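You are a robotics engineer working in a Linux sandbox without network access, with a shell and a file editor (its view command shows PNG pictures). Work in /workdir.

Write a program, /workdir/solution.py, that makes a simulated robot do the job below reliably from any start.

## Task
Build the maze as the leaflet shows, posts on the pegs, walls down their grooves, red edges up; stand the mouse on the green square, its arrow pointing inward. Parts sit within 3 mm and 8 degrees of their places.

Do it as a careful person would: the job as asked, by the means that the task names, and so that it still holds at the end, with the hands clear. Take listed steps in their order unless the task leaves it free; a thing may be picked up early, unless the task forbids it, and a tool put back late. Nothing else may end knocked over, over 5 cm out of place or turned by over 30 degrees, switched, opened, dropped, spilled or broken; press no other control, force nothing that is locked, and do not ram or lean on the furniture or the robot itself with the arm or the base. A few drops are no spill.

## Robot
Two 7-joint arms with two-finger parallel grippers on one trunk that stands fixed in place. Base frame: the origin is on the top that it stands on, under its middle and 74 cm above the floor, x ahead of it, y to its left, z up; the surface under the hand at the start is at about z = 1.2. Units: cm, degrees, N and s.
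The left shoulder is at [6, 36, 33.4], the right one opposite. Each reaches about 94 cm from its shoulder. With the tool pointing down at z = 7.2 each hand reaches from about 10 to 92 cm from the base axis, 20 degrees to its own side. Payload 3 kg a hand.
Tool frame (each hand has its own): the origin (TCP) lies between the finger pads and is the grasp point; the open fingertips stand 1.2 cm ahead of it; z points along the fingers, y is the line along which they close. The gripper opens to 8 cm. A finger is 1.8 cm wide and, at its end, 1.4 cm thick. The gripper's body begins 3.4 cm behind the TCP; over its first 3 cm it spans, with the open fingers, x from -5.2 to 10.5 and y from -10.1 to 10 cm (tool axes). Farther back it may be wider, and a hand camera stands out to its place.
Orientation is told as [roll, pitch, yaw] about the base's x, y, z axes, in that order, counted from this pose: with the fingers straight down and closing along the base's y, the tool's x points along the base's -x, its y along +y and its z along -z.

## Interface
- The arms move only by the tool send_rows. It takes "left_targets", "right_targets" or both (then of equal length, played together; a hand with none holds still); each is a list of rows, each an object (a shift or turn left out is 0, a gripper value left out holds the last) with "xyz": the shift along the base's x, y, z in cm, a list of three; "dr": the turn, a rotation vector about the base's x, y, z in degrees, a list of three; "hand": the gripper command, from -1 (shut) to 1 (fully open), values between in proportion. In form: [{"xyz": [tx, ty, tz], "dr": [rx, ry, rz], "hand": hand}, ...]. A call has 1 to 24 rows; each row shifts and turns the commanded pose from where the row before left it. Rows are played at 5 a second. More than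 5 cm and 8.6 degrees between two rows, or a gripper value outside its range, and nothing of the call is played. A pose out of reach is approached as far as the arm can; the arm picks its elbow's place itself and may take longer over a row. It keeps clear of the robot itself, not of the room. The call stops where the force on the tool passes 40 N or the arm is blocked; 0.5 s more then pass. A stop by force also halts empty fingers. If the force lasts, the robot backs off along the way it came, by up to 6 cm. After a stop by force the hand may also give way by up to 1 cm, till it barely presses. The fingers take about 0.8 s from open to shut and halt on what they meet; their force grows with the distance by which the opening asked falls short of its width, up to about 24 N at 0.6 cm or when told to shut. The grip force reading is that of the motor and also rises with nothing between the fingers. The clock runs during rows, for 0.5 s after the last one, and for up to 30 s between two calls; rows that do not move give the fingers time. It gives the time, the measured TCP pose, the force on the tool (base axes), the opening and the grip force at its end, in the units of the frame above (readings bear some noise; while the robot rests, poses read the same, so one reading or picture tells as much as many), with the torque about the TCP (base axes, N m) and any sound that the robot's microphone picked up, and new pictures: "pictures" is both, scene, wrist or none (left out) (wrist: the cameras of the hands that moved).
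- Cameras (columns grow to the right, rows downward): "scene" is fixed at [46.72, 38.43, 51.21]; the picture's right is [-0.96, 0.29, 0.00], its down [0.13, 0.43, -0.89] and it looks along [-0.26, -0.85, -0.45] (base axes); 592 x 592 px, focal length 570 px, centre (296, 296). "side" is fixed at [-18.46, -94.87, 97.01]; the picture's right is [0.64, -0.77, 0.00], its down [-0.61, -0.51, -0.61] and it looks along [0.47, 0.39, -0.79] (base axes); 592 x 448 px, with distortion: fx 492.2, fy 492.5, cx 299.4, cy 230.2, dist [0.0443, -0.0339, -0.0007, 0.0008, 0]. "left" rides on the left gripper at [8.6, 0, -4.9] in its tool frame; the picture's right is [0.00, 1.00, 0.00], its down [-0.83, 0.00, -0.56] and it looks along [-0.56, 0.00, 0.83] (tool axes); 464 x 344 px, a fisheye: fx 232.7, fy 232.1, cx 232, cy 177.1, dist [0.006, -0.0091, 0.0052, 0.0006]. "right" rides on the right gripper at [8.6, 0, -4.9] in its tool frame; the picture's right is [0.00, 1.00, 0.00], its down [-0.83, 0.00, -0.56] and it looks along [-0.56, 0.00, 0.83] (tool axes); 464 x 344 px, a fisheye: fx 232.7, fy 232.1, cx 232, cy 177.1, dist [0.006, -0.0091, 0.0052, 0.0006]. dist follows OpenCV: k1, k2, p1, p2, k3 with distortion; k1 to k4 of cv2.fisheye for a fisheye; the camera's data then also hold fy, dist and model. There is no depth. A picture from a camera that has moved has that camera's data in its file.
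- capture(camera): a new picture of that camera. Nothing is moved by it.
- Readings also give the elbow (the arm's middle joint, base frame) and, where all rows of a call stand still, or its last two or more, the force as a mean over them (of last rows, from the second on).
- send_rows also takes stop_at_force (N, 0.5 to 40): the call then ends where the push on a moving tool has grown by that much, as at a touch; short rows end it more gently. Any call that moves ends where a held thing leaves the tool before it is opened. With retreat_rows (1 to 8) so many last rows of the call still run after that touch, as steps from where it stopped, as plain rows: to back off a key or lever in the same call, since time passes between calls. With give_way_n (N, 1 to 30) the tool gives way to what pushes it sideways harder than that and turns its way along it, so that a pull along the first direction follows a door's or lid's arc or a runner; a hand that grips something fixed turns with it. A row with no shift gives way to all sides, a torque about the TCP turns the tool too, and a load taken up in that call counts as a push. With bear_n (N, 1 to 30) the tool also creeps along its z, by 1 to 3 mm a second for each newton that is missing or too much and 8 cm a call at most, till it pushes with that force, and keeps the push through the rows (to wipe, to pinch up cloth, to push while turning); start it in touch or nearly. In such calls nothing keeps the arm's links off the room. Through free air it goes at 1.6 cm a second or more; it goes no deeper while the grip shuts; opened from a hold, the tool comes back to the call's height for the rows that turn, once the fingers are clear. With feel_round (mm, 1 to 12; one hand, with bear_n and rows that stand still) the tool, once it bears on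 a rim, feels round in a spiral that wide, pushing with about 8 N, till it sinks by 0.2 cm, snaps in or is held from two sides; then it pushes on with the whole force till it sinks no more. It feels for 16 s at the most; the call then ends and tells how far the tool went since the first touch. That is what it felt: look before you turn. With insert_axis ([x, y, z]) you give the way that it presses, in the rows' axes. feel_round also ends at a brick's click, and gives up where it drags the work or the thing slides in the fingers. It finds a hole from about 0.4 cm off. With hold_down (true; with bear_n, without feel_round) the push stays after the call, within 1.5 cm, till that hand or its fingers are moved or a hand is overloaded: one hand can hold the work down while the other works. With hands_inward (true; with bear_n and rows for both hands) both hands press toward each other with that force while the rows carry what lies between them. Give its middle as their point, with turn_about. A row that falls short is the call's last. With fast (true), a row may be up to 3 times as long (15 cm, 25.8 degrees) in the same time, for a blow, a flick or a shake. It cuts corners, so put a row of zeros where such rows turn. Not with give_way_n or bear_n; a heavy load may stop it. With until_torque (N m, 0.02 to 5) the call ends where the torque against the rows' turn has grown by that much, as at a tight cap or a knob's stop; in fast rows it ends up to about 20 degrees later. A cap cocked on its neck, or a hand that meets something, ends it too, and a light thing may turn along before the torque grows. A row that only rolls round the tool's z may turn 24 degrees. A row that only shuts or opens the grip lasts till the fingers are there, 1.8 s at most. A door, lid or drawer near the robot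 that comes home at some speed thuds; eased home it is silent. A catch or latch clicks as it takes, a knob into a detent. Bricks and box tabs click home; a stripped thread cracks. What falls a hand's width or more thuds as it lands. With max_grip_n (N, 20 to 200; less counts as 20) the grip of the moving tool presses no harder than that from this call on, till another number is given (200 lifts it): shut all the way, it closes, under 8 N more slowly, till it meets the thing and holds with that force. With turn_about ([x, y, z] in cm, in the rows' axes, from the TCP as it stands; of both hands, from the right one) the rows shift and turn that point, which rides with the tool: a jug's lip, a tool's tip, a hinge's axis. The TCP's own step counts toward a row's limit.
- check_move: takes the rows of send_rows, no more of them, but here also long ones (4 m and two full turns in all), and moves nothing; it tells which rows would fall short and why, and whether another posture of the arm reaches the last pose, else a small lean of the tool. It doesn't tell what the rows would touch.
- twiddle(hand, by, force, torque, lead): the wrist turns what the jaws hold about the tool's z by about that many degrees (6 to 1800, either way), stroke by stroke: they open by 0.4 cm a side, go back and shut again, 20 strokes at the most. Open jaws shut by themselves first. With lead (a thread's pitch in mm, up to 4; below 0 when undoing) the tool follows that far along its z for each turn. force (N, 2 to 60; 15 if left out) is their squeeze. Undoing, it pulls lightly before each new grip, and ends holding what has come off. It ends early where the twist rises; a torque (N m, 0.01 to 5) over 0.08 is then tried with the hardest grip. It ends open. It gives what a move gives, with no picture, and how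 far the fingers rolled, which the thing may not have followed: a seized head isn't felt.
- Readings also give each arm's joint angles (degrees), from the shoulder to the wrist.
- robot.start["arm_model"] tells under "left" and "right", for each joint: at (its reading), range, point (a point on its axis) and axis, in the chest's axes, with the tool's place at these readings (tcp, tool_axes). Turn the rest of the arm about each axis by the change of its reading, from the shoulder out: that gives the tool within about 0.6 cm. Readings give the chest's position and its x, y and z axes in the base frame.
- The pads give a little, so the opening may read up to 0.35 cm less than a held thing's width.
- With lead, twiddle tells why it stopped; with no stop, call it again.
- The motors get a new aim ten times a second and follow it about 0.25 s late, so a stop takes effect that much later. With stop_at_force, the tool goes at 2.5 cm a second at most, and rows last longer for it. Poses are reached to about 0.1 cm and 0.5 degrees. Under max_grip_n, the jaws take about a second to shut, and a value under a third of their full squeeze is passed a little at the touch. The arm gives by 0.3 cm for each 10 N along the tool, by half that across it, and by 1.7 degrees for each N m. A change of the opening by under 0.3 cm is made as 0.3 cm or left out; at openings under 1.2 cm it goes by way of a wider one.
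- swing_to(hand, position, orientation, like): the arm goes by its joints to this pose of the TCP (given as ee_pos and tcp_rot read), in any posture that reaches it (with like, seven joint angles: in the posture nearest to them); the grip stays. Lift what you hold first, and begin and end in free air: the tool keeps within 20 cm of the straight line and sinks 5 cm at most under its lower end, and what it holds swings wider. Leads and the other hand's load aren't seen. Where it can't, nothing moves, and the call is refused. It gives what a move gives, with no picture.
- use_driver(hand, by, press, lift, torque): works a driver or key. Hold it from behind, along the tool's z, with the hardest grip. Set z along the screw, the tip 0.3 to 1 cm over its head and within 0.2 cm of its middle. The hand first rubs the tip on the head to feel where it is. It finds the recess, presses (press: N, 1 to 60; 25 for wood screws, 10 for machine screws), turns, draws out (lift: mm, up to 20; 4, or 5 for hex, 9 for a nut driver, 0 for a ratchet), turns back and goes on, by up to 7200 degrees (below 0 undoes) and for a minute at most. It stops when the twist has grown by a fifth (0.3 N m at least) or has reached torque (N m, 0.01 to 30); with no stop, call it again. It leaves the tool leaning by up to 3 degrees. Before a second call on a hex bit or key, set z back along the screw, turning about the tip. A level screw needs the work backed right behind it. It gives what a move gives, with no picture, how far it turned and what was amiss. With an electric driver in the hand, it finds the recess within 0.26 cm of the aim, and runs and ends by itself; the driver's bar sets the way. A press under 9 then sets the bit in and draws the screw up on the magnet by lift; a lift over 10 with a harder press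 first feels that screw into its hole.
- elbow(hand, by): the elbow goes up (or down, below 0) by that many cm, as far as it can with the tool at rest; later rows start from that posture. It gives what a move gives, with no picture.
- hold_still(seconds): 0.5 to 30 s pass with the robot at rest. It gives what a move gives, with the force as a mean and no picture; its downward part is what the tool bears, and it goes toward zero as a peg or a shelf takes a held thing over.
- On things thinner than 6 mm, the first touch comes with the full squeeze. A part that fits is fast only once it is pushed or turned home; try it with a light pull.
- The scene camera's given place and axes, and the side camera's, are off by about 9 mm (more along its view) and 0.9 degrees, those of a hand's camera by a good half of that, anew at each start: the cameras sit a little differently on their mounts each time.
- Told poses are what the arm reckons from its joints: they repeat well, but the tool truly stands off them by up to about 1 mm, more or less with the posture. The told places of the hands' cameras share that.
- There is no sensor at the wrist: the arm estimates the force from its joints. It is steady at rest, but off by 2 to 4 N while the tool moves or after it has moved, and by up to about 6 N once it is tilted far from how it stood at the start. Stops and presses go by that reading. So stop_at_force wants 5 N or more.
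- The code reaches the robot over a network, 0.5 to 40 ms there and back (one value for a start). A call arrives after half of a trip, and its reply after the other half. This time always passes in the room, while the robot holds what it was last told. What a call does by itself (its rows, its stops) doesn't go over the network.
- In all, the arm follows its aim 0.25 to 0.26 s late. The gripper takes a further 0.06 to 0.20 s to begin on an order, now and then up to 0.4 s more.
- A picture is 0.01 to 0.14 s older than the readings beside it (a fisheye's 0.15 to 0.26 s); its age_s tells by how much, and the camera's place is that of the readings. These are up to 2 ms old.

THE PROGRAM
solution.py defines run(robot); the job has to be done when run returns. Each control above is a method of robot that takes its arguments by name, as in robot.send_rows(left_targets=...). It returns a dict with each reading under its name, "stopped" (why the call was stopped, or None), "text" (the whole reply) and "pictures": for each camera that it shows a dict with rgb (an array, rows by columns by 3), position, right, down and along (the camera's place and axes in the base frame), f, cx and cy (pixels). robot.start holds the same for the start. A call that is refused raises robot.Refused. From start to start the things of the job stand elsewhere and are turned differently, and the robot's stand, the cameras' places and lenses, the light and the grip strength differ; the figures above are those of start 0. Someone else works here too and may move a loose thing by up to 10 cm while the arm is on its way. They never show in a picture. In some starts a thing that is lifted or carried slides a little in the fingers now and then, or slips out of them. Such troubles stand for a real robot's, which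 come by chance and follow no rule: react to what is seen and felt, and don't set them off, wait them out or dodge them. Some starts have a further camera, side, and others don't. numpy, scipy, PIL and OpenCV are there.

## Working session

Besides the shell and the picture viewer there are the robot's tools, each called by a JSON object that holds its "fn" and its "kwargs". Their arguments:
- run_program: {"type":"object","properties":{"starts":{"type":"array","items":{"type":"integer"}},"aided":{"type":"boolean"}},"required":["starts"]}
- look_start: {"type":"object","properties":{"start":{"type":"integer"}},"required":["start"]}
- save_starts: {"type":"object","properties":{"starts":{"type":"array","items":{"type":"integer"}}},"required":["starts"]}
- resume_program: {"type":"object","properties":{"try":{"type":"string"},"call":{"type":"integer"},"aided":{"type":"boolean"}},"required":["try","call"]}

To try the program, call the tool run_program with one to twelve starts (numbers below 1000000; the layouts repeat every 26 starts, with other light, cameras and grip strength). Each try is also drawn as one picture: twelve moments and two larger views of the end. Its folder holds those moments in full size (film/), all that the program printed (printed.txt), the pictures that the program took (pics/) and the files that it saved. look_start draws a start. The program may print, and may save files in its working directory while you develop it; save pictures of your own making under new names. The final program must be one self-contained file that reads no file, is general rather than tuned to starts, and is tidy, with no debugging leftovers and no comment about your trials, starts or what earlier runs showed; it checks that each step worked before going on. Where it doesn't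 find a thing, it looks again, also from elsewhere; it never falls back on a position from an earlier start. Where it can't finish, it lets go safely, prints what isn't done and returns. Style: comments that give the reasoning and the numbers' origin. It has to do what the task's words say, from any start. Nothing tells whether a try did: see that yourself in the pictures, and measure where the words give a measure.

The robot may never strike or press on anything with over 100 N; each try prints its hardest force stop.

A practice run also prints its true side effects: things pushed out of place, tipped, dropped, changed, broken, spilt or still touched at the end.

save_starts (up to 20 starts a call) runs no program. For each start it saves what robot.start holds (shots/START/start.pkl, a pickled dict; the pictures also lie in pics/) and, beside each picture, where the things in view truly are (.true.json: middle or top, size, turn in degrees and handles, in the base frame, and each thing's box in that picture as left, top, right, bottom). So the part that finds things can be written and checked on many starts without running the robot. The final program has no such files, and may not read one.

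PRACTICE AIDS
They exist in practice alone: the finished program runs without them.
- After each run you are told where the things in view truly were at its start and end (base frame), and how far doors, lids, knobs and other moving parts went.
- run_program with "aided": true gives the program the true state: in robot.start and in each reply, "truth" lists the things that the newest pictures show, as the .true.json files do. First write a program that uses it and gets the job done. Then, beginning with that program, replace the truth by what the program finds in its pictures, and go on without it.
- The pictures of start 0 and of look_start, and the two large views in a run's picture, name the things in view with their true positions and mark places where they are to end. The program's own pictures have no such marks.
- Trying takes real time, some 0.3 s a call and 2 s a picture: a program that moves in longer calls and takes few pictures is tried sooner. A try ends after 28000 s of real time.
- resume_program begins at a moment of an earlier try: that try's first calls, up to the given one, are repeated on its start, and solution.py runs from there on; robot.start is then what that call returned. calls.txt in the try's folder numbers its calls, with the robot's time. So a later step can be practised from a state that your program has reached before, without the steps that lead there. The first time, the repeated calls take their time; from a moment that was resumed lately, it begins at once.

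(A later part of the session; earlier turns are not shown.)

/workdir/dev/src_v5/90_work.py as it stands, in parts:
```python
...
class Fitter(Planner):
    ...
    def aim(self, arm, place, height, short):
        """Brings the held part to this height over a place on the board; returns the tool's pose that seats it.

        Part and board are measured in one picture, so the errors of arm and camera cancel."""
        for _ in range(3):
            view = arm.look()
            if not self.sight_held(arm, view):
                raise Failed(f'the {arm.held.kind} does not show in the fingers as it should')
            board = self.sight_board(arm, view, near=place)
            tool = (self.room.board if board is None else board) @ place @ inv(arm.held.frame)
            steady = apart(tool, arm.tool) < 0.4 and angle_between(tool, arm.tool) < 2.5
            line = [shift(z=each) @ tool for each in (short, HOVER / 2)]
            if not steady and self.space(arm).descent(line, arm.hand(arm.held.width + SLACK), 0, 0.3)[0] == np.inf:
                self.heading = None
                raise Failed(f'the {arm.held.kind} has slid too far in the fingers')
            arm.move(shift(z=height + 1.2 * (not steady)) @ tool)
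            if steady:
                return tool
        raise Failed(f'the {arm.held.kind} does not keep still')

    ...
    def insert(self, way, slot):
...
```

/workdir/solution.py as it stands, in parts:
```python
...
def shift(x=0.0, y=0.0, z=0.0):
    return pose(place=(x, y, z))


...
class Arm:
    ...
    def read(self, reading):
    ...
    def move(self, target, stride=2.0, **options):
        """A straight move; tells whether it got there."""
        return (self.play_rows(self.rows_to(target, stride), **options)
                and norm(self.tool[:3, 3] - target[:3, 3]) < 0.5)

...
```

```bash
cd /workdir && sed -n 1,113p src/90_work.py; sed -n 160,330p src/90_work.py
```

```text
# ---------------------------------------------------------------------------
# Taking parts up and putting them in
# ---------------------------------------------------------------------------

ENTRY = {'post': PEG[1], 'wall': HEIGHT, 'mouse': 0.0}  # how high a part's foot is where it meets its peg or grooves
PROBES = [(0, 0), (0, 0), (0, 0.1), (0, -0.1), (0.1, 0), (-0.1, 0)]  # a tongue has about this much play in its groove


class Fitter(Planner):

    def __init__(self, robot):
        super().__init__(robot)
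        self.heading = None  # (arm, the tool's pose that it is on its way to)

    def head_for(self, way):
        self.heading = way.arm, way.end
        self.go(way.arm, way.postures)

    def lower(self, arm, tool, height, force):
        """Straight down till the tool is this high over a pose, or is stopped by this force."""
        return arm.move(shift(z=tool[2, 3] + height - arm.tool[2, 3]) @ arm.tool, 0.15, stop_at_force=force)

    def let_go(self, arm, frame):
        """Releases the held part, which is then at frame."""
        held, arm.held = arm.held, None
        part = Loose(held.kind, frame)
        self.room.loose.append(part)
        arm.jaws(arm.opening + SLACK)
        arm.rise(arm.tool[2, 3] + HOVER - 1)
        return part

    # -- taking up --

    def find_again(self, arm, part):
        """A close look at a part and what is round it; someone may have moved it."""
        view = arm.look()
        self.observe(arm, view)
        if part in self.room.loose:
            blockers = self.room.blockers(arm) + self.room.things([part])[1:]
            frame, share = (fit_standing(view, part.kind, part.frame, self.room.blockers(arm)) if part.standing else
                            fit_fallen([view], part.kind, part.frame, blockers, 0.1))
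            note('again', untwist(inv(part.frame) @ frame).round(2), round(share, 2)) #DEV
            if share > (0.5 if part.standing else 0.3):
                part.frame, part.seen_from = frame, norm(frame[:3, 3] - view.camera[:3, 3])
                return
            self.lose(part)
        raise Failed(f'a {part.kind} is no longer where it was')

    def draw_out(self, arm):
        """Slides a part that has just been gripped out from under a base's bulge, where it could not be
        lifted. Returns the shift."""
        part, tool = Loose(arm.held.kind, arm.tool @ arm.held.frame), arm.tool
        points = apply(part.frame, CLOUD[part.kind])
        for _, slide in self.slides(part) if self.room.off_feet(points) < 0.1 else ():
            there = pose(place=slide) @ tool
            if (norm(slide) < 4 and self.room.off_feet(points + slide) > 0.4
                    and self.space(arm).descent([there], arm.hand(arm.opening), 0, 0.3)[0] < np.inf):
                note('DRAW OUT', slide.round(1), round(self.room.off_feet(points), 2)) #DEV
                arm.move(there, 0.3, stop_at_force=20)
                break
        return arm.tool[:3, 3] - tool[:3, 3]

    def fetch(self, move):
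        arm, part, grip = move.fetch.arm, move.part, move.grip
        part.escapes += 1
        self.calibrate(arm)
        arm.jaws(grip.opening)
        self.head_for(move.fetch)
        self.find_again(arm, part)
        frame = nearest_alike(part.kind, part.frame, move.fetch.frame)
        tool, halfway, hover = (frame @ pose(place=height * grip.out) @ grip.coming for height in (0, HOVER / 2, HOVER))
        if apart(frame, move.fetch.frame) > 1.5 or angle_between(frame, move.fetch.frame) > 12:
            raise Failed(f'the {part.kind} has been moved')
        cost, _ = self.space(arm).descent([tool, halfway], arm.hand(grip.opening), 0.05, 0.3)
        if cost == np.inf or not arm.can_reach(tool):
            raise Failed(f'the {part.kind} cannot be taken as planned')
        try:
            # The fingertips may just touch the floor beside a flat part.
            if not arm.move(halfway) or not arm.move(tool, 0.5, stop_at_force=8) and arm.tool[2, 3] > tool[2, 3] + 0.25:
                raise Failed(f'the fingers met something on their way down to a {part.kind}')
            arm.jaws(0)
            # Pads that come askew mostly turn a post to suit them, but they may also catch it by its corners.
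            caught = part.kind == 'post' and grip.skewed and grip.width + 0.2 < arm.opening < grip.opening - 0.8
            if abs(arm.opening - grip.width) > 0.4 and not caught:
                arm.jaws(grip.opening)
                raise Failed(f'the fingers did not close on the {part.kind}')
            self.room.loose.remove(part)
            arm.held = Held(grip, grip.width, grip.coming) if caught else Held(grip, arm.opening, grip.holding)
            tool, hover = pose(place=self.draw_out(arm)) @ np.array([tool, hover])
        finally:
            arm.move(hover, 1.5)
        arm.rise(FLOOR + HEIGHT + 1.5 + tool[2, 3] - apply(frame, CLOUD[part.kind])[:, 2].min())
        # Pads close a little further on a part that slides; a wall that is held by its end may then hang down.
        dangling = abs(grip.base[0, 3]) > 2.5 and not grip.skewed and arm.opening < arm.held.width - 0.04
        if dangling or arm.tool[2, 3] < halfway[2, 3]:
            arm.move(tool, 0.5, stop_at_force=8)
            self.lose(self.let_go(arm, frame))
            raise Failed(f'the {part.kind} did not come up as it should')

    def sight_held(self, arm, view):
        """Reads from a picture how a part sits in an arm's fingers by now; tells whether it shows."""
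        held = arm.held
        frame, share, slid = fit_held(view, held, arm.tool)
        if share > 0.35:
            held.frame = frame
            if slid:
                held.expected, held.slid = frame, True
        return share > 0.35

    # -- putting in --


    def insert(self, way, slot):
        arm, place, kind = way.arm, inv(self.room.board) @ way.frame, slot[0]
        self.head_for(way)
        for attempt, probe in enumerate(PROBES):
            tool = self.aim(arm, place, ENTRY[kind] + 0.5, way.short)
            doubtful = kind == 'wall' and arm.held.slid
            arm.settle(shift(z=ENTRY[kind] + 0.3) @ tool @ arm.held.frame @ shift(*probe) @ inv(arm.held.frame))
            done, tool = (True, tool) if kind == 'mouse' else self.engage(arm, tool, way.short)
            if done:
                if not way.short:
                    self.lower(arm, tool, -0.2, 7)
                note('seated', (arm.tool[:3, 3] - tool[:3, 3]).round(3)) #DEV
                felt = arm.tool[2, 3] < tool[2, 3] + 0.15
                return self.confirm(arm, self.let_go(arm, self.room.board @ place), slot, felt)
            arm.rise(tool[2, 3] + ENTRY[kind] + 2)
            if doubtful:
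                # One picture tells the place of a wall that has slid only to about 0.4 cm; it is better taken anew.
                self.heading = self.heading if attempt else None
                break
        raise Failed(f'the {kind} does not go in')

    def confirm(self, arm, part, slot, felt):
        """Measures how a released part sits in its slot. It counts as built with 0.05 cm (the free-standing
        mouse with 0.1 cm) and 3 degrees to spare on the task's limits; otherwise it stays a loose part.

        Pegs and grooves leave a part free only to sit high, and a wall also to slant. A picture
        from above tells that poorly, so if the hand has felt the part at its seat, this is tried first."""
        view = arm.look()
        place = nearest_alike(part.kind, seat(slot), inv(self.room.board) @ part.frame)
        board = self.sight_board(arm, view, near=place)
        there = (self.room.board if board is None else board) @ place
        free = [(0, (0.4, 0.4, 0.02, 0.1, 0.1, 5))]
        seated = [(0, (0.08, 0.05, 0.02, 0.3, 0.3, 1.5))]
        high = [(height, (0.08, 0.05, 0.4, 1, 3, 1.5)) for height in np.linspace(0, HEIGHT, 7)]
        for guesses in [free] if part.kind == 'mouse' else [seated, high] if felt else [high]:
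            frame, share = max((fit([view], TOP_EDGES[part.kind], there @ shift(z=height), spread, (6, 4, 3, 2, 2))
                                for height, spread in guesses), key=lambda result: result[1])
            off = untwist(inv(there) @ frame)
            note('result', slot, off.round(2), round(share, 2), felt) #DEV
            if share > 0.45 and norm(off[:3]) < (0.2 if part.kind == 'mouse' else 0.25) and norm(off[3:]) < 5:
                self.room.loose.remove(part)
                self.room.built.append(slot)
                return
        if share > 0.45:
            part.frame = self.room.board @ place @ twist(off)
        else:
            self.lose(part)

    def reach_down(self, arm, tool):
        """Brings the fingers to 0.8 cm over a pose."""
        if not arm.move(shift(z=0.8) @ tool, 1.0, stop_at_force=8):
            raise Failed('the fingers met something on their way down')

    def press_home(self, part, slot):
        """Presses on a part where it is highest, which also tells its height; the mouse is only looked at again."""
        part.presses += 1
        reach = 2.5 * (part.kind == 'wall' and abs(part.frame[2, 0]) > 0.02) * np.sign(part.frame[2, 0])
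        top = apply(part.frame, (reach, 0, TALL[part.kind]))
        top[2] = max(top[2], FLOOR + HEIGHT)
        way = self.touch(part, [top]).fetch
        if way and part.kind != 'mouse':
            home = shift(z=FLOOR + HEIGHT - top[2]) @ way.end
            way.arm.jaws(0)
            self.head_for(way)
            self.reach_down(way.arm, way.end)
            self.lower(way.arm, home, -0.3, 15)
            felt = way.arm.tool[2, 3] < home[2, 3] + 0.2
            way.arm.rise(way.end[2, 3] + HOVER - 2)
            return self.confirm(way.arm, part, slot, felt)
        # Seen from its side, a wall does show its height.
        facing = yaw_of(part.frame) + np.array([90, -90, 60, -60, 120, -120])
        options = [(cost + self.handicap(arm), arm, postures) for arm in self.arms
                   for cost, _, postures in self.outlooks(arm, part.middle, 24, facing, (34,))]
        for _, arm, postures in sorted(options, key=lambda option: option[0])[:1]:
            self.calibrate(arm)
            self.go(arm, postures)
            self.confirm(arm, part, slot, False)

    # -- putting right --

    def shove(self, move):
        """Pushes a part along, or drags it under the fingertips; then it has to be found anew."""
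        arm, part, planned = move.fetch.arm, move.part, move.part.frame
        self.calibrate(arm)
        arm.jaws(0)
        self.head_for(move.fetch)
        self.observe(arm, arm.look())
        if part not in self.room.loose or apart(part.frame, planned) > 0.7:
            raise Failed(f'the {part.kind} has been moved')
        tool = part.frame @ inv(planned) @ move.fetch.end
        self.reach_down(arm, tool)
        self.room.mishaps.append(self.heading)  # if it does not follow, another stroke is tried
        self.room.nooks.append(part.middle)
        self.lose(part)
        self.lower(arm, tool, 0 if move.beside else -0.6, 6)
        if move.beside:
            arm.move(pose(place=move.stroke) @ tool, 0.4, stop_at_force=10)
            arm.move(pose(place=-0.7 * move.stroke / norm(move.stroke)) @ arm.tool)
        else:
            # The force reading may be 4 N off. Fingertips that slide off the part may catch on what is beside it.
            arm.play_rows([{}] * 5 + arm.rows_to(pose(place=move.stroke) @ arm.tool, 0.25),
                          bear_n=8, insert_axis=[0, 0, -1], stop_at_force=18)

    def set_down(self, way):
        arm = way.arm
        self.head_for(way)
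        view = arm.look()
        self.sight_held(arm, view)
        self.observe(arm, view)
        if Boxes(self.room.things()).distance(apply(way.frame, CLOUD[arm.held.kind][::5])).min() < 0.5:
            raise Failed('the spot is no longer free')
        tool = way.frame @ inv(arm.held.frame)
        if arm.move(shift(z=1.5) @ tool, 1.0, stop_at_force=8):
            self.lower(arm, tool, -1.2, 5)
        if arm.blocked:
            raise Failed(f'the {arm.side} arm was blocked on its way down')
        note('set down', (arm.tool[:3, 3] - tool[:3, 3]).round(3)) #DEV
        self.let_go(arm, way.frame)

    def hand_over(self, giver, grip, gives, takes):
        """The other hand takes the giver's part by its top."""
        taker = self.other(giver)
        self.heading = giver, giver.links(gives)[0][0]
        taker.jaws(grip.opening + 1)
        self.go(giver, gives)
        self.travel(taker, takes)
        try:
            for back in (6, 3):
                tool = giver.tool @ giver.held.frame @ shift(z=back) @ grip.holding
                if not taker.can_reach(tool) or not taker.move(tool, 1.5, stop_at_force=8):
                    raise Failed('the hands cannot meet')
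                view = taker.look()
                giver.read(taker.reading)
                self.sight_held(giver, view)
            tool = giver.tool @ giver.held.frame @ grip.holding
            if (hands_apart((giver.tool, giver.opening), (tool, taker.opening)) < 0
                    or not taker.move(tool, 0.5, stop_at_force=8)):
                raise Failed('the hands are in each other\'s way')
            taker.jaws(0)
            if abs(taker.opening - grip.width) > 0.4:
                taker.jaws(grip.opening + 1)
                raise Failed(f'the other hand did not close on the {grip.kind}')
            width, giver.held, taker.held = giver.held.width, None, Held(grip, taker.opening, grip.holding)
            giver.jaws(width + SLACK)
        finally:
            leaving = giver if taker.held else taker
            leaving.move(leaving.tool @ shift(z=-STAND_OFF), 1.5)

    def put_away(self, arm, slot):
        """Gets a held part a step nearer to standing upright on a free spot."""
        held = arm.held
        way = self.staging(arm, np.eye(4), slot) if held.frame[2, 2] < -0.4 else None
        if not way and held.offers < 3:
            held.offers += 1
            self.calibrate(self.other(arm))
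            meeting = self.meeting(arm)
            if meeting:
                return self.hand_over(arm, *meeting)
        way = way or self.staging(arm, laid_flat(held.kind, inv(held.grip.base) @ held.grip.holding @ held.frame), slot)
        if not way:
            raise Failed(f'there is no free spot for the {held.kind}')
        self.set_down(way)


# ---------------------------------------------------------------------------
# The job
# ---------------------------------------------------------------------------

class Builder(Fitter):
```

```bash
cd /workdir && cat src/40_arm.py; ls runs/067*; 
```

```text
# ---------------------------------------------------------------------------
# An arm: its joints, its shape and its moves
# ---------------------------------------------------------------------------

class Failed(Exception):
    """A step did not work; the text says which."""


class Stuck(Failed):
    """No step is possible with what is known."""


class Slipped(Exception):
    """A part has left the fingers at this pose."""

    def __init__(self, kind, frame):
        super().__init__(f'a {kind} slipped out of the fingers')
        self.kind, self.frame = kind, frame


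class Held:
    """A part in a hand that stands at tool in the part's frame: the grip, the opening that the
    fingers read on it, and its pose in the tool's frame, both as expected and as last seen."""

    def __init__(self, grip, width, tool):
        self.kind, self.grip, self.width = grip.kind, grip, width
        self.expected = self.frame = inv(tool)
        self.slid = False
        self.offers = 0  # how often it was held out to the other hand


def about(axis, angles):
    """Rotation matrices about y or z for an array of angles in radians."""
    cos, sin, zero = np.cos(angles), np.sin(angles), np.zeros_like(angles)
    rows = ([cos, -sin, zero, sin, cos, zero, zero, zero, zero + 1] if axis == 'z' else
            [cos, zero, sin, zero, zero + 1, zero, -sin, zero, cos])
    return np.stack(rows, -1).reshape(-1, 3, 3)


def balls(xs, ys, zs, radius, more=0):
    """Rows of x, y, z, the true radius, and the radius that the robot keeps off its own body."""
    return [(x, y, z, radius, radius + more) for x in xs for y in ys for z in zs]


# The right hand in the tool's frame, from pictures of one hand by the other;
# what the robot adds was felt out with check_move.
BULK = np.array(
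    balls((0,), np.linspace(-8, 8, 7), (-5.7, -8.6), 2.3, 0.6)                        # the body
    + balls((-5.1,), (-1.2, 1.2), (-4.7, -7.8), 0.4, 0.5)                             # the box on its back
    + balls((9.3,), (0,), (-6.2,), 2.4) + balls((5.5,), (0,), (-7.6,), 1.2)           # the camera on its stalk
    + balls((0,), (0,), (-13.5, -19, -23), 4.6, 0.3)                                  # the wrist
    + balls((0,), (-6.3,), (-13.5,), 2.6, 0.3))
HAND = np.vstack([
    BULK,
    balls((-5.1, -3.5), (-1.2, 0, 1.2), (-4.7, -6.25), 0.4),       # that box's faces, too close for a wall to pass
    balls((-1.9, 1.9), np.linspace(-9.7, 9.7, 11), (-3.8,), 0.4),  # the body's lower edges
    balls((-1.9, 1.9), (-9.7, 9.7), (-6,), 0.75, 0.2),             # its ends
    balls((-1, 1), (-9.7, 9.7), (-11,), 0, 0.6)])                  # the corners over them

# Either hand as boxes, 0.6 cm larger than life: body, back, camera and wrist.
HAND_BOXES = [((-2.9, -10.7, -11.5), (2.9, 10.7, -2.8)), ((-6.1, -2.2, -8.8), (0, 2.2, -3.7)),
              ((0, -3, -9.4), (12.3, 3, -3.2)), ((-5.2, -5.2, -28), (5.2, 5.2, -8.5)),
              ((-3.2, -9.5, -17), (3.2, 9.5, -10))]


@functools.lru_cache(256)
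def hand_balls(opening):
    """The right hand with its fingers."""
    result = []
    for sign in (1, -1):
        for z, thick in ((1.0, 0.2), (1.0, 1.2), (0.2, 0.2), (0.2, 1.2), (-0.6, 0.2), (-0.6, 1.2),
                         (-1.6, 1.8), (-2.6, 2.35)):
            result += balls((-0.7, 0, 0.7), (sign * (opening / 2 + thick),), (z,), 0.2, 0.7)
    return np.vstack([HAND, result])


def hands_apart(first, second):
    """The gap between two hands, each given as (the tool's pose, opening)."""
    gaps = []
    for (tool, opening), (other, other_opening) in ((first, second), (second, first)):
        boxes = Boxes(finger_boxes(tool, opening) + [(tool, *box) for box in HAND_BOXES])
        shape = hand_balls(other_opening)
        gaps.append((boxes.distance(apply(other, shape[:, :3])) - shape[:, 3]).min())
    return min(gaps)


def part_balls(kind, frame):
    """A held part as balls; frame is its pose in the tool's frame."""
    (half_x, half_y), radius = HALF[kind], 0.3
    result = np.array(balls(np.linspace(radius - half_x, half_x - radius, 2 + int(half_x)),
                            (radius - half_y, half_y - radius), (radius, TALL[kind] - radius), radius))
    result[:, :3] = apply(frame, result[:, :3])
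    return result


class Arm:
    # Link lengths, as robot.start['arm_model'] tells them: shoulder to elbow, the
    # elbow's offset, elbow to wrist, the wrist's offset, wrist to TCP.
    UPPER, CROOK, FORE, OFFSET, HAND_LENGTH = 31.6, 8.25, 38.4, 8.8, 20.7
    # The balls of links(): wrist (2), forearm (4), elbow (3), upper arm (2), shoulder (2).
    LINK_RADII = np.array([4.8, 4.5, 3.5, 3.5, 6, 6, 5.7, 5.7, 5.7, 6, 6, 5.8, 5.8])

    def __init__(self, robot, side):
        self.robot, self.side, self.reading = robot, side, robot.hold_still(seconds=0.5)
        model = robot.start['arm_model'][side]
        self.shoulder = np.add(robot.start['chest position'], model['point'][0])
        self.range = np.array(model['range'])
        # The left arm is the right one's mirror image, so it counts its joints 1, 3, 5 and 7 the other way round.
        self.mirror = np.array([1, np.sign(model['axis'][0][2]), 1])
        self.sense = np.where(np.arange(7) % 2, 1, self.mirror[1])
        self.told_mount = inv(self.tool) @ camera_pose(self.picture())
        self.mount = self.told_mount  # until the camera is calibrated
        self.held = None

    # -- readings --

    @property
    def tool(self):
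        return (pose(place=self.reading[self.side + '_ee_pos'])
                @ turn('xyz', self.reading[self.side + '_tcp_rot']) @ DOWN)

    @property
    def joints(self):
        return np.array(self.reading[self.side + '_joint angles'])

    @property
    def opening(self):
        return self.reading[self.side + '_grip_width']

    @property
    def blocked(self):
        """Whether the last call ended because a link met something."""
        return 'blocked' in (self.reading['stopped'] or '')

    def read(self, reading):
        self.reading = reading
        if self.held and self.opening < self.held.width - 0.5:
            log('SLIPPED', self) #DEV
            # Only fingers that shut all the way are empty; they may also have slid to a narrower place.
            held, self.held = self.held, None
            self.jaws(0)
            if self.opening < 0.2:
                raise Slipped(held.kind, self.tool @ held.frame)
            held.width, held.slid, self.held = self.opening, True, held
            raise Failed(f'the {held.kind} has shifted in the fingers')

    def hand(self, opening):
        """The hand and its fingers as balls."""
        return hand_balls(opening) * (*self.mirror, 1, 1)

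    def shape(self):
        """The same as they are now, with what they hold."""
        held = [part_balls(self.held.kind, self.held.frame)] if self.held else []
        return np.vstack([self.hand(self.opening)] + held)

    # -- kinematics --

    def chain(self, postures):
        """For rows of joint angles: how five links are turned, where elbow and wrist are, and the tool's poses."""
        q = np.radians(np.atleast_2d(postures) * self.sense).T
        root = about('z', q[0])
        upper = root @ about('y', q[1]) @ about('z', q[2])
        fore = upper @ about('y', q[3])
        wrist = fore @ about('z', q[4])
        hand = wrist @ about('y', q[5])
        elbow = self.shoulder + upper @ [self.CROOK, 0, self.UPPER]
        centre = elbow + fore @ [-self.CROOK, 0, self.FORE]
        tools = np.tile(np.eye(4), (q.shape[1], 1, 1))
        tools[:, :3, :3] = hand @ about('z', q[6])
        tools[:, :3, 3] = centre + hand @ [-self.OFFSET, 0, self.HAND_LENGTH]
        return root, upper, fore, wrist, hand, elbow, centre, tools

    def links(self, postures):
        """For rows of joint angles: the tool's poses and the middles of the links' balls."""
        root, upper, _, wrist, _, elbow, centre, tools = self.chain(postures)
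        middles = ([centre + wrist @ (at * self.mirror)
                    for at in ([0, 0, 0], [0, 7, 0], [0, 8, -9], [0, 6, -16], [0, 0, -24], [0, 0, -32])]
                   + [elbow + upper @ [0, y, 0] for y in (0, -5.5, 5.5)]
                   + [self.shoulder + upper @ [0, 0, z] for z in (22, 12)]
                   + [self.shoulder + root @ [0, y, 0] for y in (-7, 7)])
        return tools, np.stack(middles, 1)

    def freedom(self, postures):
        """The Jacobian's least singular value, in m and radians. Under about 0.05 the
        joints have to race for a small move, and the robot refuses to carry things."""
        root, upper, fore, wrist, hand, elbow, centre, tools = self.chain(postures)
        axes = np.stack([root @ Z, root @ Y, upper @ Z, upper @ Y, fore @ Z, wrist @ Y, hand @ Z], 1)
        tcp = tools[:, :3, 3]
        levers = np.stack([tcp - point for point in [self.shoulder] * 3 + [elbow, centre, centre, tcp]], 1)
        jacobian = np.concatenate([np.cross(axes, levers) / 100, axes], -1)
        return np.sqrt(np.abs(np.linalg.eigvalsh(jacobian.transpose(0, 2, 1) @ jacobian)[:, 0]))

    def postures(self, tool):
        """All postures that reach a pose, one for each degree of joint 7 and each branch."""
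        q7 = np.radians(np.arange(*self.range[6]) * self.sense[6])
        hand = tool[:3, :3] @ about('z', -q7)
        back = (self.shoulder - tool[:3, 3]) @ hand + [-self.OFFSET, 0, self.HAND_LENGTH]
        upper, fore = np.hypot(self.CROOK, self.UPPER), np.hypot(self.CROOK, self.FORE)
        found = []
        with np.errstate(invalid='ignore'):
            # The distance from wrist to shoulder sets the elbow, its direction joints 5 and 6.
            q4 = (np.arccos((norm(back) ** 2 - upper ** 2 - fore ** 2) / (2 * upper * fore))
                  + np.arctan2(self.CROOK, self.UPPER) + np.arctan2(self.CROOK, self.FORE))
            seen = -(about('y', -q4) @ [self.CROOK, 0, self.UPPER] + [-self.CROOK, 0, self.FORE])
            lean = np.arcsin(-back[:, 1] / seen[:, 0])
            for q5, side in itertools.product((lean, np.pi - lean), (1, -1)):
                q6 = np.arctan2(seen[:, 0] * np.cos(q5), seen[:, 2]) - np.arctan2(back[:, 0], back[:, 2])
                rest = hand @ about('y', -q6) @ about('z', -q5) @ about('y', -q4)
                found.append(np.c_[np.arctan2(side * rest[:, 1, 2], side * rest[:, 0, 2]),
                                   side * np.arccos(rest[:, 2, 2]),
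                                   np.arctan2(side * rest[:, 2, 1], -side * rest[:, 2, 0]), q4, q5, q6, q7])
            found = np.degrees(np.vstack(found)) * self.sense
            found[:, :6] = (found[:, :6] + 180) % 360 - 180
            # The elbow is straight at 27 degrees.
            return found[(self.play(found).min(1) > 1.5) & (found[:, 3] > 35)]

    def play(self, postures):
        """How far each joint is from its ends."""
        return np.minimum(postures - self.range[:, 0], self.range[:, 1] - postures)

    # -- moves --

    def rows_to(self, target, stride):
        """Rows along the straight line from the measured pose to target."""
        tool = self.tool
        way, swing = target[:3, 3] - tool[:3, 3], untwist(target @ inv(tool))[3:]
        count = int(np.ceil(max(norm(way) / stride, norm(swing) / min(8, 5 * stride), 1)))
        return [{'xyz': (way / count).tolist(), 'dr': (swing / count).tolist()}] * count

    def play_rows(self, rows, **options):
        """Tells whether all rows were played."""
        for first in range(0, len(rows), 24):
            try:
                self.read(self.robot.send_rows(**{self.side + '_targets': rows[first:first + 24]}, **options))
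            except self.robot.Refused as refusal:
                raise Failed(f'a move of the {self.side} arm was refused: {refusal}')
            log('rows', self) #DEV
            if self.reading['stopped']:
                return False
        return True

    def can_reach(self, target):
        """Whether the robot itself finds the straight move to a pose clear."""
        row = {'xyz': (target[:3, 3] - self.tool[:3, 3]).tolist(), 'dr': untwist(target @ inv(self.tool))[3:].tolist()}
        text = self.robot.check_move(**{self.side + '_targets': [row]})['text']
        if 'short' in text: note('check_move:', text, self.joints.round().tolist(), target[:3, 3].round(1)) #DEV
        return 'short' not in text

    def move(self, target, stride=2.0, **options):
        """A straight move; tells whether it got there."""
        return (self.play_rows(self.rows_to(target, stride), **options)
                and norm(self.tool[:3, 3] - target[:3, 3]) < 0.5)

    def settle(self, target):
        """Moves on till the readings meet target as well as the joints' friction lets them."""
        for _ in range(3):
            if norm(self.tool[:3, 3] - target[:3, 3]) < 0.05 and angle_between(self.tool, target) < 0.35:
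                break
            if not self.move(target, 1.0, stop_at_force=10):
                raise Failed('the hand was held up where it should be free')

    def rise(self, height):
        """Straight up till the TCP is this high."""
        for _ in range(3):
            if self.tool[2, 3] < height - 0.5:
                self.move(shift(z=height - self.tool[2, 3]) @ self.tool, 1.5)

    def swing(self, posture, halvings=3):
        """Goes by the joints to a posture; tells whether it got there. The robot takes
        the halves of many a swing that it refuses whole, and the shortest as straight moves."""
        tool = self.links(posture)[0][0]
        angles = Rotation.from_matrix((tool @ DOWN)[:3, :3]).as_euler('xyz', degrees=True)
        try:
            self.read(self.robot.swing_to(hand=self.side, position=tool[:3, 3].tolist(),
                                          orientation=angles.tolist(), like=list(map(float, posture))))
        except self.robot.Refused:
            note('REFUSED swing', self.side, self.joints.round().tolist(), np.round(posture).tolist(), tool[:3, 3].round(1), angles.round(), halvings) #DEV
            if halvings:
                return self.swing((self.joints + posture) / 2, halvings - 1) and self.swing(posture, halvings - 1)
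            if not (self.can_reach(tool) and self.move(tool)):
                return False
        log('swing(%d)' % np.abs(posture - self.joints).max(), self) #DEV
        if self.reading['stopped'] or norm(self.tool[:3, 3] - tool[:3, 3]) > 1:
            raise Failed(f'the {self.side} arm was stopped in a swing: {self.reading["stopped"]}')
        # The arm has a say in where its elbow goes; from a quite different posture, the planned way on is void.
        return np.abs(posture - self.joints).max() < 35

    def jaws(self, opening):
        self.play_rows([{'hand': float(np.clip(opening / 4 - 1, -1, 1))}])

    def picture(self):
        return self.robot.capture(camera=self.side)['pictures'][self.side]

    def look(self):
        """A picture at rest: it is up to 0.26 s old, and the arm follows its aim as late."""
        self.read(self.robot.hold_still(seconds=0.5))
        picture = self.picture()
        view = View(picture, camera_pose(picture) @ inv(self.told_mount), self.mount, self.opening)
        keep(view, picture, self) #DEV
        return view
runs/067_start1132:
calls.txt
film
film.png
log.txt
pics
printed.txt
solution.py
v001.pkl
v002.pkl
v003.pkl
v004.pkl
v005.pkl
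v006.pkl
v007.pkl
v008.pkl
v009.pkl
v010.pkl
v011.pkl
v012.pkl
v013.pkl
v014.pkl
v015.pkl
v016.pkl
v017.pkl
v018.pkl
v019.pkl
v020.pkl
v021.pkl
v022.pkl
v023.pkl
v024.pkl
v025.pkl
v026.pkl
v027.pkl
v028.pkl
v029.pkl
v030.pkl
v031.pkl
v032.pkl
v033.pkl
v034.pkl
v035.pkl
v036.pkl
v037.pkl
v038.pkl
v039.pkl
v040.pkl
v041.pkl
v042.pkl
v043.pkl
v044.pkl
v045.pkl
v046.pkl
v047.pkl
v048.pkl
v049.pkl
v050.pkl
v051.pkl
v052.pkl
v053.pkl
v054.pkl
v055.pkl
v056.pkl
v057.pkl
v058.pkl
v059.pkl
v060.pkl
v061.pkl
v062.pkl
v063.pkl
v064.pkl
v065.pkl
v066.pkl
v067.pkl
v068.pkl
v069.pkl
v070.pkl
v071.pkl
v072.pkl
v073.pkl
v074.pkl
v075.pkl
v076.pkl
v077.pkl
v078.pkl
v079.pkl
v080.pkl
v081.pkl
v082.pkl
v083.pkl
v084.pkl
v085.pkl
v086.pkl
v087.pkl
v088.pkl
v089.pkl
v090.pkl
v091.pkl
v092.pkl
v093.pkl
v094.pkl
watchdog.txt

runs/067_start2019:
calls.txt
film
film.png
log.txt
pics
printed.txt
solution.py
v001.pkl
v002.pkl
v003.pkl
v004.pkl
v005.pkl
v006.pkl
v007.pkl
v008.pkl
v009.pkl
v010.pkl
v011.pkl
v012.pkl
v013.pkl
v014.pkl
v015.pkl
v016.pkl
v017.pkl
v018.pkl
v019.pkl
v020.pkl
v021.pkl
v022.pkl
v023.pkl
v024.pkl
v025.pkl
v026.pkl
v027.pkl
v028.pkl
v029.pkl
v030.pkl
v031.pkl
v032.pkl
v033.pkl
v034.pkl
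v035.pkl
v036.pkl
v037.pkl
v038.pkl
v039.pkl
v040.pkl
v041.pkl
v042.pkl
v043.pkl
v044.pkl
v045.pkl
v046.pkl
v047.pkl
v048.pkl
v049.pkl
v050.pkl
v051.pkl
v052.pkl
v053.pkl
v054.pkl
v055.pkl
v056.pkl
v057.pkl
v058.pkl
v059.pkl
v060.pkl
v061.pkl
v062.pkl
v063.pkl
v064.pkl
v065.pkl
v066.pkl
v067.pkl
v068.pkl
v069.pkl
v070.pkl
v071.pkl
v072.pkl
v073.pkl
v074.pkl
v075.pkl
v076.pkl
v077.pkl
v078.pkl
v079.pkl
v080.pkl
v081.pkl
v082.pkl
v083.pkl
v084.pkl
v085.pkl
v086.pkl
v087.pkl
v088.pkl
v089.pkl
v090.pkl
v091.pkl
v092.pkl
v093.pkl
watchdog.txt
```

```bash
cd /workdir && grep -n -i "force\b\|stopped\|40 N" runs/067_start2019/log.txt | head; n=$(grep -n -i "stopped\|force on" runs/067_start2019/log.txt | head -1 | cut -d: -f1); echo $n; grep -n "mouse" runs/067_start2019/log.txt | cut -c1-200 | tail -30
```

```text
128:    67.5 r rows [31.53, -28.2, 5.97] [0.3, 23.9, 0.1] F[0.7, -1.1, -1.7] w1.56 g31.1 j[24, 5, -8, 163, 12, 36, 4] STOP stopped in row 6 (right hand): the force on the tool changed by as much as was asked; the commanded pose now lies on the row's line, as far along as the tool got
130:    74.3 r rows [31.56, -28.22, 3.97] [0.5, 23.9, 0.3] F[0.8, 0.1, 0.0] w1.56 g30.8 j[23, 9, -7, 162, 15, 32, 1] STOP stopped in row 1 (right hand): it sank and bears again, or is held from two sides; the commanded pose is now the measured one
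135:    76.7 r rows [31.55, -28.21, 3.97] [0.5, 23.9, 0.3] F[1.0, -0.9, -0.1] w1.56 g30.9 j[23, 9, -7, 162, 15, 32, 2] STOP stopped in row 2 (right hand): the force on the tool changed by as much as was asked; the commanded pose now lies on the row's line, as far along as the tool got
168:    107.2 r rows [31.54, -18.62, 4.89] [-0.1, 13.1, 0.0] F[0.3, -0.3, 0.4] w1.56 g30.7 j[21, 8, 12, 163, 16, 21, 18] STOP stopped in row 4 (right hand): the force on the tool changed by as much as was asked; the commanded pose now lies on the row's line, as far along as the tool got
202:    137.7 r rows [41.18, -28.21, 3.96] [0.0, 0.2, 90.0] F[-0.1, -0.4, 0.3] w1.59 g30.8 j[9, 14, 2, 161, -8, 6, -72] STOP stopped in row 4 (right hand): the force on the tool changed by as much as was asked; the commanded pose now lies on the row's line, as far along as the tool got
265:    196.6 r rows [41.19, -18.6, 4.03] [0.4, 24.3, 0.2] F[0.2, -1.9, 0.2] w1.56 g30.9 j[17, 21, 6, 141, 11, 42, 13] STOP stopped in row 4 (right hand): the force on the tool changed by as much as was asked; the commanded pose now lies on the row's line, as far along as the tool got
293:    225.3 r rows [32.39, 21.39, 2.9] [-0.2, 48.1, -0.1] F[0.0, -2.6, -1.3] w1.56 g31.0 j[49, 58, 8, 78, 31, 78, 39] STOP stopped in row 13 (right hand): the force on the tool changed by as much as was asked; the commanded pose now lies on the row's line, as far along as the tool got
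355:    287.4 r rows [36.5, -18.51, 8.82] [0.1, -3.6, -179.9] F[-1.2, 0.3, -1.5] w0.91 g31.0 j[30, 2, 0, 162, 5, 19, -155] STOP stopped in row 6 (right hand): the force on the tool changed by as much as was asked; the commanded pose now lies on the row's line, as far along as the tool got
357:    290.6 r rows [36.76, -18.53, 8.18] [0.1, -4.6, -179.6] F[-0.5, -0.7, 2.5] w0.91 g30.6 j[29, 4, 1, 161, 7, 19, -157] STOP stopped in row 1 (right hand): it sank and bears again, or is held from two sides; the commanded pose is now the measured one
362:    294.8 r rows [37.07, -18.48, 7.1] [0.1, -4.6, -179.6] F[-0.7, -1.2, 0.6] w0.91 g30.1 j[29, 6, 1, 161, 7, 17, -157] STOP stopped in row 12 (right hand): the force on the tool changed by as much as was asked; the commanded pose now lies on the row's line, as far along as the tool got
128
32:  #   seen mouse [ 19.11 -60.28   0.  ] 143.1 0.9
40:  # new mouse [ 19.1 -60.3   0. ] 143
213:  #   seen mouse [ 19.1  -60.22   0.  ] 142.9 0.85
750:  # PLAN ('mouse', (0.5, 0.5)) right mouse [ 19.1 -60.2   1.1] ([-1.5, 0.0, 2.5], [-1.0, 0.0, 0.0], 24, 0, 0) 2.1 direct short 0.0
758:  #   seen mouse [ 19.16 -60.32  -0.  ] 143.3 1.0
773:  # PUT AWAY right mouse
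784:  # PLAN ('mouse', (0.5, 0.5)) right mouse [44.4 25.3  1. ] ([-1.5, 0.0, 2.4], [1.0, -0.0, 0.0], -10, 0, 0) 0.99 direct short 0.0
809:  # result ('mouse', (0.5, 0.5)) [-0.04 -0.02 -0.   -0.01 -0.    0.03] 0.92 True
```

```bash
cd /workdir && sed -n 330,520p src/90_work.py; cat src/05_dev.py
```

```text
    def clear_hands(self):
        """Up into free air, wherever a step has left them."""
        for arm in self.arms:
            arm.rise(ALOFT + 0.5)

    def step(self, slot):
        """Does the next thing that filling a slot calls for."""
        room = self.room
        self.heading = None
        self.clear_hands()
        for arm in self.arms:
            if arm.held:
                note('PUT AWAY', arm.side, arm.held.kind) #DEV
                return self.put_away(arm, slot)
        if self.hints:
            return self.search()
        for part in room.loose:
            if (part.kind == slot[0] and part.frame[2, 2] > 0.95 and part.presses < 2
                    and apart(part.frame, room.board @ seat(slot)) < 0.5):
                return self.press_home(part, slot)
        move = next((move for move in self.moves(slot) if move.part), None)
        if move is None:
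            # Nothing seems possible: look again, and give what went wrong before another chance.
            note('NO PLAN', [(part.kind, part.middle.round(1)) for part in room.loose]) #DEV
            room.mishaps.clear()
            for part in [part for part in room.loose if part.kind == slot[0]]:
                self.lose(part)
            self.hints.append(room.board[:3, 3])
            raise Stuck(f'no {slot[0]} is within reach')
        note('PLAN', slot, move.fetch.arm.side, move.part.kind, move.part.middle.round(1), move.grip.name if move.grip else ('PUSH' if move.beside else 'DRAG', move.stroke.round(1), untwist(move.fetch.end @ DOWN).round(1)), round(move.cost, 2), 'direct short %.1f' % move.bring.short if move.bring else 'relay') #DEV
        if move.grip is None:
            return self.shove(move)
        self.fetch(move)
        if move.bring:
            self.insert(move.bring, slot)

    def fill(self, slot):
        """Works on a slot till its part is seen to sit there. That takes one to three steps
        where all goes well; the limits leave room for several recoveries, but not for endless ones."""
        dead_ends = 0
        for _ in range(40):
            try:
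                self.step(slot)
            except Slipped as loss:
                note('LOSS', loss, untwist(loss.frame).round(1)) #DEV
                print(f'Searching: {loss}.')
                self.hints.append(loss.frame[:3, 3])
                if self.heading and norm(self.heading[1][:3, 3] - loss.frame[:3, 3]) < HOVER:
                    self.room.mishaps.append(self.heading)  # so near to its place it may have caught on something
            except Stuck:
                dead_ends += 1
                if dead_ends > 2:
                    raise
            except Failed as fault:
                note('FAULT', fault) #DEV
                print(f'Trying again: {fault}.')
                if self.heading:
                    self.room.mishaps.append(self.heading)
            if slot in self.room.built:
                return
        raise Failed(f'the {slot[0]} would not go in')

    def build(self):
        arm = self.locate_board()
        self.calibrate(arm)
        self.locate_leaflet(arm)
        self.search()
        for step in LEAFLET:
            for slot in self.order(step):
                self.fill(slot)

    def retire(self):
        """Leaves the hands empty and clear."""
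        for arm in self.arms:
            with contextlib.suppress(Failed, Slipped):
                if arm.held:
                    arm.move(shift(z=-arm.tool[2, 3]) @ arm.tool, 0.5, stop_at_force=6)
                    self.let_go(arm, arm.tool @ arm.held.frame)
                self.clear_hands()
                self.park(arm)


def run(robot):
    builder = Builder(robot)
    try:
        builder.build()
    except Exception as fault:  # whatever it was, the hands have to end empty and clear
        import traceback; note(traceback.format_exc()) #DEV
        undone = [slot for step in LEAFLET for slot in step if slot not in builder.room.built]
        print(f'Not finished: {fault}. Still to be put in:',
              ', '.join(f'{kind} at {places}' for kind, *places in undone))
    builder.retire()
import pickle as _pickle, time as _time #DEV
_N=[0]; _T0=_time.process_time(); _F=[] #DEV
def _out(*a): #DEV
    if not _F: _F.append(open('log.txt','w')) #DEV
    print(*a, file=_F[0], flush=True) #DEV
def note(*a): _out('  #', *a) #DEV
def log(name, arm): #DEV
    r, s = arm.reading, arm.side #DEV
    _out(f"    {r['t']:.1f} {s[0]} {name} {r[s+'_ee_pos']} {r[s+'_tcp_rot']} F{r[s+'_wrist_force']} w{r[s+'_grip_width']} g{r[s+'_finger_force']} j{[round(x) for x in r[s+'_joint angles']]}", ('STOP ' + r['stopped'][:230]) if r['stopped'] else '') #DEV
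    if any(w in r['text'] for w in ('thud', 'click', 'crack', 'microphone', 'sound', 'heard')): _out('    TEXT', r['text'][-300:].replace('\n', ' | '), [k for k in r if 'right' not in k and 'left' not in k]) #DEV
def keep(view, picture, arm): #DEV
    _N[0] += 1 #DEV
    _pickle.dump({'pic': picture, 'tool': view.tool, 'mount': view.mount, 'opening': view.opening, 'side': arm.side, 'held': arm.held and (arm.held.kind, arm.held.frame), 'reading': {k: v for k, v in arm.reading.items() if k != 'pictures'}}, open(f'v{_N[0]:03d}.pkl', 'wb')) #DEV
    _out(f'  # view v{_N[0]:03d} cpu {_time.process_time()-_T0:.0f}') #DEV
def dump(name, *a): #DEV
    _pickle.dump([[{'pic': {'rgb': v.rgb, 'f': v.focal[0], 'fy': v.focal[1], 'cx': v.centre[0], 'cy': v.centre[1], 'dist': list(v.lens[-2::-1])}, 'tool': v.tool, 'mount': v.mount, 'opening': v.opening} for v in a[0]], *a[1:]], open(f'{name}{_N[0]:03d}.pkl', 'wb')) #DEV
import faulthandler as _fh, signal as _sig #DEV
_W=open('watchdog.txt','w') if __name__!='devlib' else None #DEV
_fh.dump_traceback_later(5400, exit=True, file=_W) #DEV
def _cpu(*a): raise RuntimeError('cpu watchdog') #DEV
try: _sig.signal(_sig.SIGPROF,_cpu); _sig.setitimer(_sig.ITIMER_PROF,2000) #DEV
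except Exception as _e: print('no cpu watchdog',_e) #DEV
```

```bash
cd /workdir && sed -n 748,812p runs/067_start2019/log.txt | cut -c1-230
```

```text
  # sight board 0.86 [0.082 0.072 0.056 0.007 0.07  0.034]
  # result ('wall', (1, 0), (2, 0)) [ 0.09  0.04  0.   -0.09  0.15 -0.01] 0.88 True
  # PLAN ('mouse', (0.5, 0.5)) right mouse [ 19.1 -60.2   1.1] ([-1.5, 0.0, 2.5], [-1.0, 0.0, 0.0], 24, 0, 0) 2.1 direct short 0.0
    756.6 r rows [38.11, -62.93, 49.71] [0.2, 0.1, -0.1] F[-1.2, -1.0, 1.2] w3.35 g0.0 j[-39, -25, 0, 120, 0, 85, -40] 
    758.1 l swing(1) [57.68, 16.91, 21.09] [12.6, 5.8, -49.6] F[-0.9, 0.4, -0.2] w1.66 g0.0 j[-5, 11, 29, 125, -26, 48, -8] 
    760.5 l swing(0) [54.99, 58.49, 39.37] [16.0, 0.7, -10.1] F[1.6, 0.2, 0.1] w1.66 g0.0 j[-34, -8, 13, 121, -14, 60, -25] 
    762.9 l swing(3) [20.49, 75.37, 49.64] [0.1, -0.2, 24.8] F[-0.3, -0.2, 0.2] w1.66 g0.0 j[-67, -25, -2, 120, -1, 85, -44] 
    764.8 r swing(1) [34.75, -54.48, 17.71] [7.2, 31.8, -61.8] F[-1.6, -1.1, 0.9] w3.35 g0.2 j[-41, -4, 0, 148, 19, 66, 10] 
    766.4 r swing(2) [20.31, -61.12, 9.04] [0.3, 24.0, -127.0] F[-1.1, -1.0, 2.1] w3.35 g0.0 j[-53, -3, -13, 166, 37, 35, 27] 
  # view v088 cpu 96
  #   seen mouse [ 19.16 -60.32  -0.  ] 143.3 1.0
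  # again [ 0.    0.   -0.    0.   -0.    0.08] 1.0
    768.5 r rows [20.31, -61.17, 5.8] [-0.2, 24.1, -126.9] F[-1.4, 0.2, 1.0] w3.35 g0.0 j[-52, 5, -12, 163, 46, 32, 19] 
    770.5 r rows [20.43, -61.28, 2.47] [-0.3, 24.1, -126.5] F[-0.8, -0.9, 1.6] w3.35 g0.0 j[-52, 14, -10, 160, 55, 29, 10] 
    771.4 r rows [20.43, -61.28, 2.47] [-0.3, 24.1, -126.5] F[-0.8, -0.8, 1.8] w2.21 g31.1 j[-52, 14, -10, 160, 55, 29, 10] 
    772.9 r rows [20.38, -61.16, 9.0] [0.1, 23.6, -126.4] F[-1.5, -1.3, -0.1] w2.21 g31.4 j[-52, -3, -15, 166, 36, 35, 27] 
    775.0 r swing(6) [38.19, -40.58, 13.92] [-2.3, 22.2, -18.6] F[-0.3, -0.8, -1.7] w2.21 g31.3 j[-22, -4, 13, 154, 3, 52, 7] 
    776.9 r swing(0) [25.25, -4.22, 10.22] [-0.1, 24.2, 89.8] F[0.8, -0.7, -2.1] w2.21 g31.1 j[21, 11, 41, 146, -24, 51, -9] 
  # view v089 cpu 96
  # held [ 0.01 -0.16  0.09  0.   -0.06 -0.12] 0.63 0.65 
  # sight board 0.68 [-0.037  0.021 -0.043 -0.006  0.014 -0.057]
    779.8 r rows [25.29, -4.13, 4.2] [0.0, 24.1, 89.8] F[0.0, 0.2, -1.5] w2.29 g0.4 j[25, 23, 34, 143, -35, 46, 0] STOP stopped in row 4 (right hand): the force on the tool passed its limit at 40 N (the readings are from after the
    780.8 r rows [25.29, -4.1, 4.2] [0.0, 24.1, 89.8] F[-0.4, 0.0, 0.0] w2.18 g31.4 j[25, 23, 34, 143, -35, 46, 0] STOP stopped in row 1 (right hand): the force on the tool changed by as much as was asked; the commanded pose now l
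  # FAULT the hand was held up where it should be free
    782.2 r rows [25.27, -4.19, 9.29] [0.0, 24.1, 89.8] F[0.5, -0.4, -0.8] w2.18 g31.5 j[21, 13, 40, 146, -25, 50, -7] 
  # PUT AWAY right mouse
    786.7 r swing(0) [52.98, 19.19, 25.93] [17.5, -7.2, 10.3] F[-2.0, -0.2, 0.4] w2.18 g31.2 j[22, 30, 30, 97, -7, 40, 40] 
    788.5 r swing(0) [45.53, 26.28, 8.89] [-0.2, 23.9, -45.1] F[0.0, -1.0, -1.2] w2.18 g31.1 j[36, 53, 23, 82, 8, 46, 90] 
  # view v090 cpu 98
  # held [ 0.02 -0.04 -0.45  0.08  0.07  0.22] 0.8 0.89 
    792.1 r rows [45.57, 26.36, 4.44] [0.2, 24.2, -44.9] F[1.4, -1.1, -1.9] w2.18 g31.2 j[37, 58, 22, 80, 8, 43, 88] 
    795.0 r rows [45.5, 26.35, 3.01] [0.1, 24.2, -44.9] F[0.2, -1.6, 0.7] w2.18 g31.3 j[37, 59, 22, 79, 8, 42, 88] STOP stopped in row 12 (right hand): the force on the tool changed by as much as was asked; the commanded pose now 
  # set down [-0.022  0.003  0.049]
    796.0 r rows [45.5, 26.34, 3.0] [0.1, 24.2, -44.9] F[0.6, -1.6, 0.6] w2.89 g0.2 j[37, 59, 22, 79, 8, 42, 88] 
    797.3 r rows [45.52, 26.38, 8.56] [0.1, 24.2, -44.9] F[1.1, -1.1, -0.5] w2.89 g0.2 j[36, 53, 22, 81, 9, 46, 89] 
    798.0 r rows [45.52, 26.38, 9.23] [0.1, 24.2, -44.9] F[0.9, -1.6, -0.8] w2.89 g0.0 j[36, 52, 22, 82, 9, 46, 89] 
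  # PLAN ('mouse', (0.5, 0.5)) right mouse [44.4 25.3  1. ] ([-1.5, 0.0, 2.4], [1.0, -0.0, 0.0], -10, 0, 0) 0.99 direct short 0.0
    799.3 r rows [45.54, 26.37, 9.34] [0.1, 24.2, -45.2] F[0.8, -1.3, -0.3] w3.38 g0.1 j[36, 52, 22, 82, 9, 46, 89] 
    803.7 r swing(0) [45.54, 26.39, 8.96] [0.1, -9.8, 134.9] F[-0.5, -0.6, -1.0] w3.38 g0.0 j[26, 60, 42, 78, -32, 54, -65] 
  # view v091 cpu 99
  #   seen post [46.94 25.03 -0.  ] 0.3 0.25
  # again [-0.12 -0.    0.   -0.   -0.   -0.09] 0.85
    805.8 r rows [45.5, 26.43, 5.6] [-0.3, -10.2, 134.9] F[0.7, 0.4, -0.3] w3.38 g0.0 j[27, 63, 40, 77, -33, 51, -65] 
    807.8 r rows [45.57, 26.41, 2.39] [0.1, -9.8, 134.9] F[0.6, -0.4, 0.1] w3.38 g0.0 j[28, 67, 39, 75, -34, 49, -65] 
    808.7 r rows [45.57, 26.4, 2.38] [0.1, -9.8, 134.9] F[0.7, -0.7, 0.1] w2.21 g31.7 j[28, 66, 39, 75, -34, 49, -65] 
    810.2 r rows [45.65, 26.48, 8.85] [0.3, -10.2, 134.8] F[0.4, -1.4, -1.5] w2.21 g31.2 j[26, 60, 41, 77, -31, 54, -65] 
    813.1 r swing(0) [25.66, 4.45, 14.56] [-10.9, -4.9, -114.0] F[2.0, -0.7, 0.3] w2.21 g31.3 j[-25, 54, 84, 139, -55, 58, -147] 
    814.1 r swing(1) [25.31, -4.29, 10.1] [0.0, -9.9, -89.9] F[-0.1, -1.9, -1.4] w2.21 g30.8 j[-31, 50, 83, 150, -68, 62, -162] 
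  # view v092 cpu 99
  # held [ 0.13 -0.13 -0.02 -0.17 -0.01 -0.04] 0.74 0.8 
  # sight board 0.78 [ 0.093  0.031 -0.048  0.039 -0.016 -0.014]
    816.8 r rows [25.2, -4.12, 4.07] [0.0, -9.8, -90.0] F[0.8, 0.0, -0.4] w2.21 g31.0 j[-22, 52, 70, 147, -77, 57, -158] 
    817.5 r rows [25.31, -4.11, 3.82] [0.0, -9.9, -90.0] F[1.5, -0.4, -0.1] w2.21 g30.6 j[-21, 52, 69, 147, -77, 57, -158] 
    818.3 r rows [25.31, -4.11, 3.93] [0.0, -9.9, -90.0] F[1.2, -0.7, -1.1] w2.21 g30.7 j[-22, 52, 69, 147, -77, 57, -158] 
    819.0 r rows [25.29, -4.12, 3.79] [0.0, -9.9, -90.0] F[1.1, -1.0, -0.8] w2.21 g30.8 j[-21, 52, 69, 147, -77, 57, -158] 
    820.4 r rows [25.29, -4.1, 3.61] [0.0, -9.8, -90.0] F[1.4, -0.4, -0.1] w2.21 g31.1 j[-21, 52, 69, 147, -78, 57, -158] STOP stopped in row 3 (right hand): the force on the tool changed by as much as was asked; the commanded pos
  # seated [0.017 0.02  0.05 ]
    821.3 r rows [25.29, -4.1, 3.6] [0.0, -9.8, -90.0] F[1.3, -0.2, -0.5] w2.91 g0.0 j[-21, 52, 69, 147, -78, 57, -158] 
    822.7 r rows [25.29, -4.14, 9.12] [0.1, -9.8, -90.0] F[0.4, -1.5, -0.9] w2.91 g0.0 j[-29, 48, 81, 149, -69, 60, -162] 
  # view v093 cpu 99
  # sight board 0.77 [ 0.095 -0.007 -0.027 -0.1    0.041  0.003]
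  # result ('mouse', (0.5, 0.5)) [-0.04 -0.02 -0.   -0.01 -0.    0.03] 0.92 True
    825.4 r swing(0) [33.96, -1.54, 16.14] [22.2, -0.6, -109.5] F[-0.6, -0.3, 0.7] w2.91 g0.1 j[-34, 34, 90, 145, -73, 60, -142] 
    827.5 r swing(0) [50.12, -39.63, 22.23] [32.7, 21.5, 125.7] F[0.8, -2.6, -2.1] w2.91 g0.0 j[-38, 4, 46, 132, -37, 72, -91] 
    829.5 r swing(0) [38.06, -62.98, 49.77] [0.1, 0.1, -0.1] F[-0.2, -1.4, -0.2] w2.91 g0.0 j[-39, -25, 0, 120, 0, 85, -40] 
```

```bash
cd /workdir && cp -r src dev/src_v6_before_guard && python - <<'E'
import sys
sys.path.insert(0,'dev'); from sub import sub
sub('src/90_work.py', """            arm.move(shift(z=height + 1.2 * (not steady)) @ tool)
            if steady:
                return tool
""", """            arm.move(shift(z=height + 1.2) @ tool)
            if steady:
                # The last bit is felt, for the part may slide down in the fingers at any moment.
                arm.move(shift(z=height) @ tool, 0.6, stop_at_force=10)
                return tool
""")
E
python dev/build.py final && awk 'length>120' solution.py | wc -l && wc -l solution.py && grep -n -i "DEV\|note(\|log(\|pickle\|open(" solution.py | head; python -m pyflakes solution.py 2>&1 | head; python -c "import ast;ast.parse(open('solution.py').read())"; cp solution.py dev/final_068.py
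```

```text
2423 lines
0
2423 solution.py
python3.13: No module named pyflakes
```

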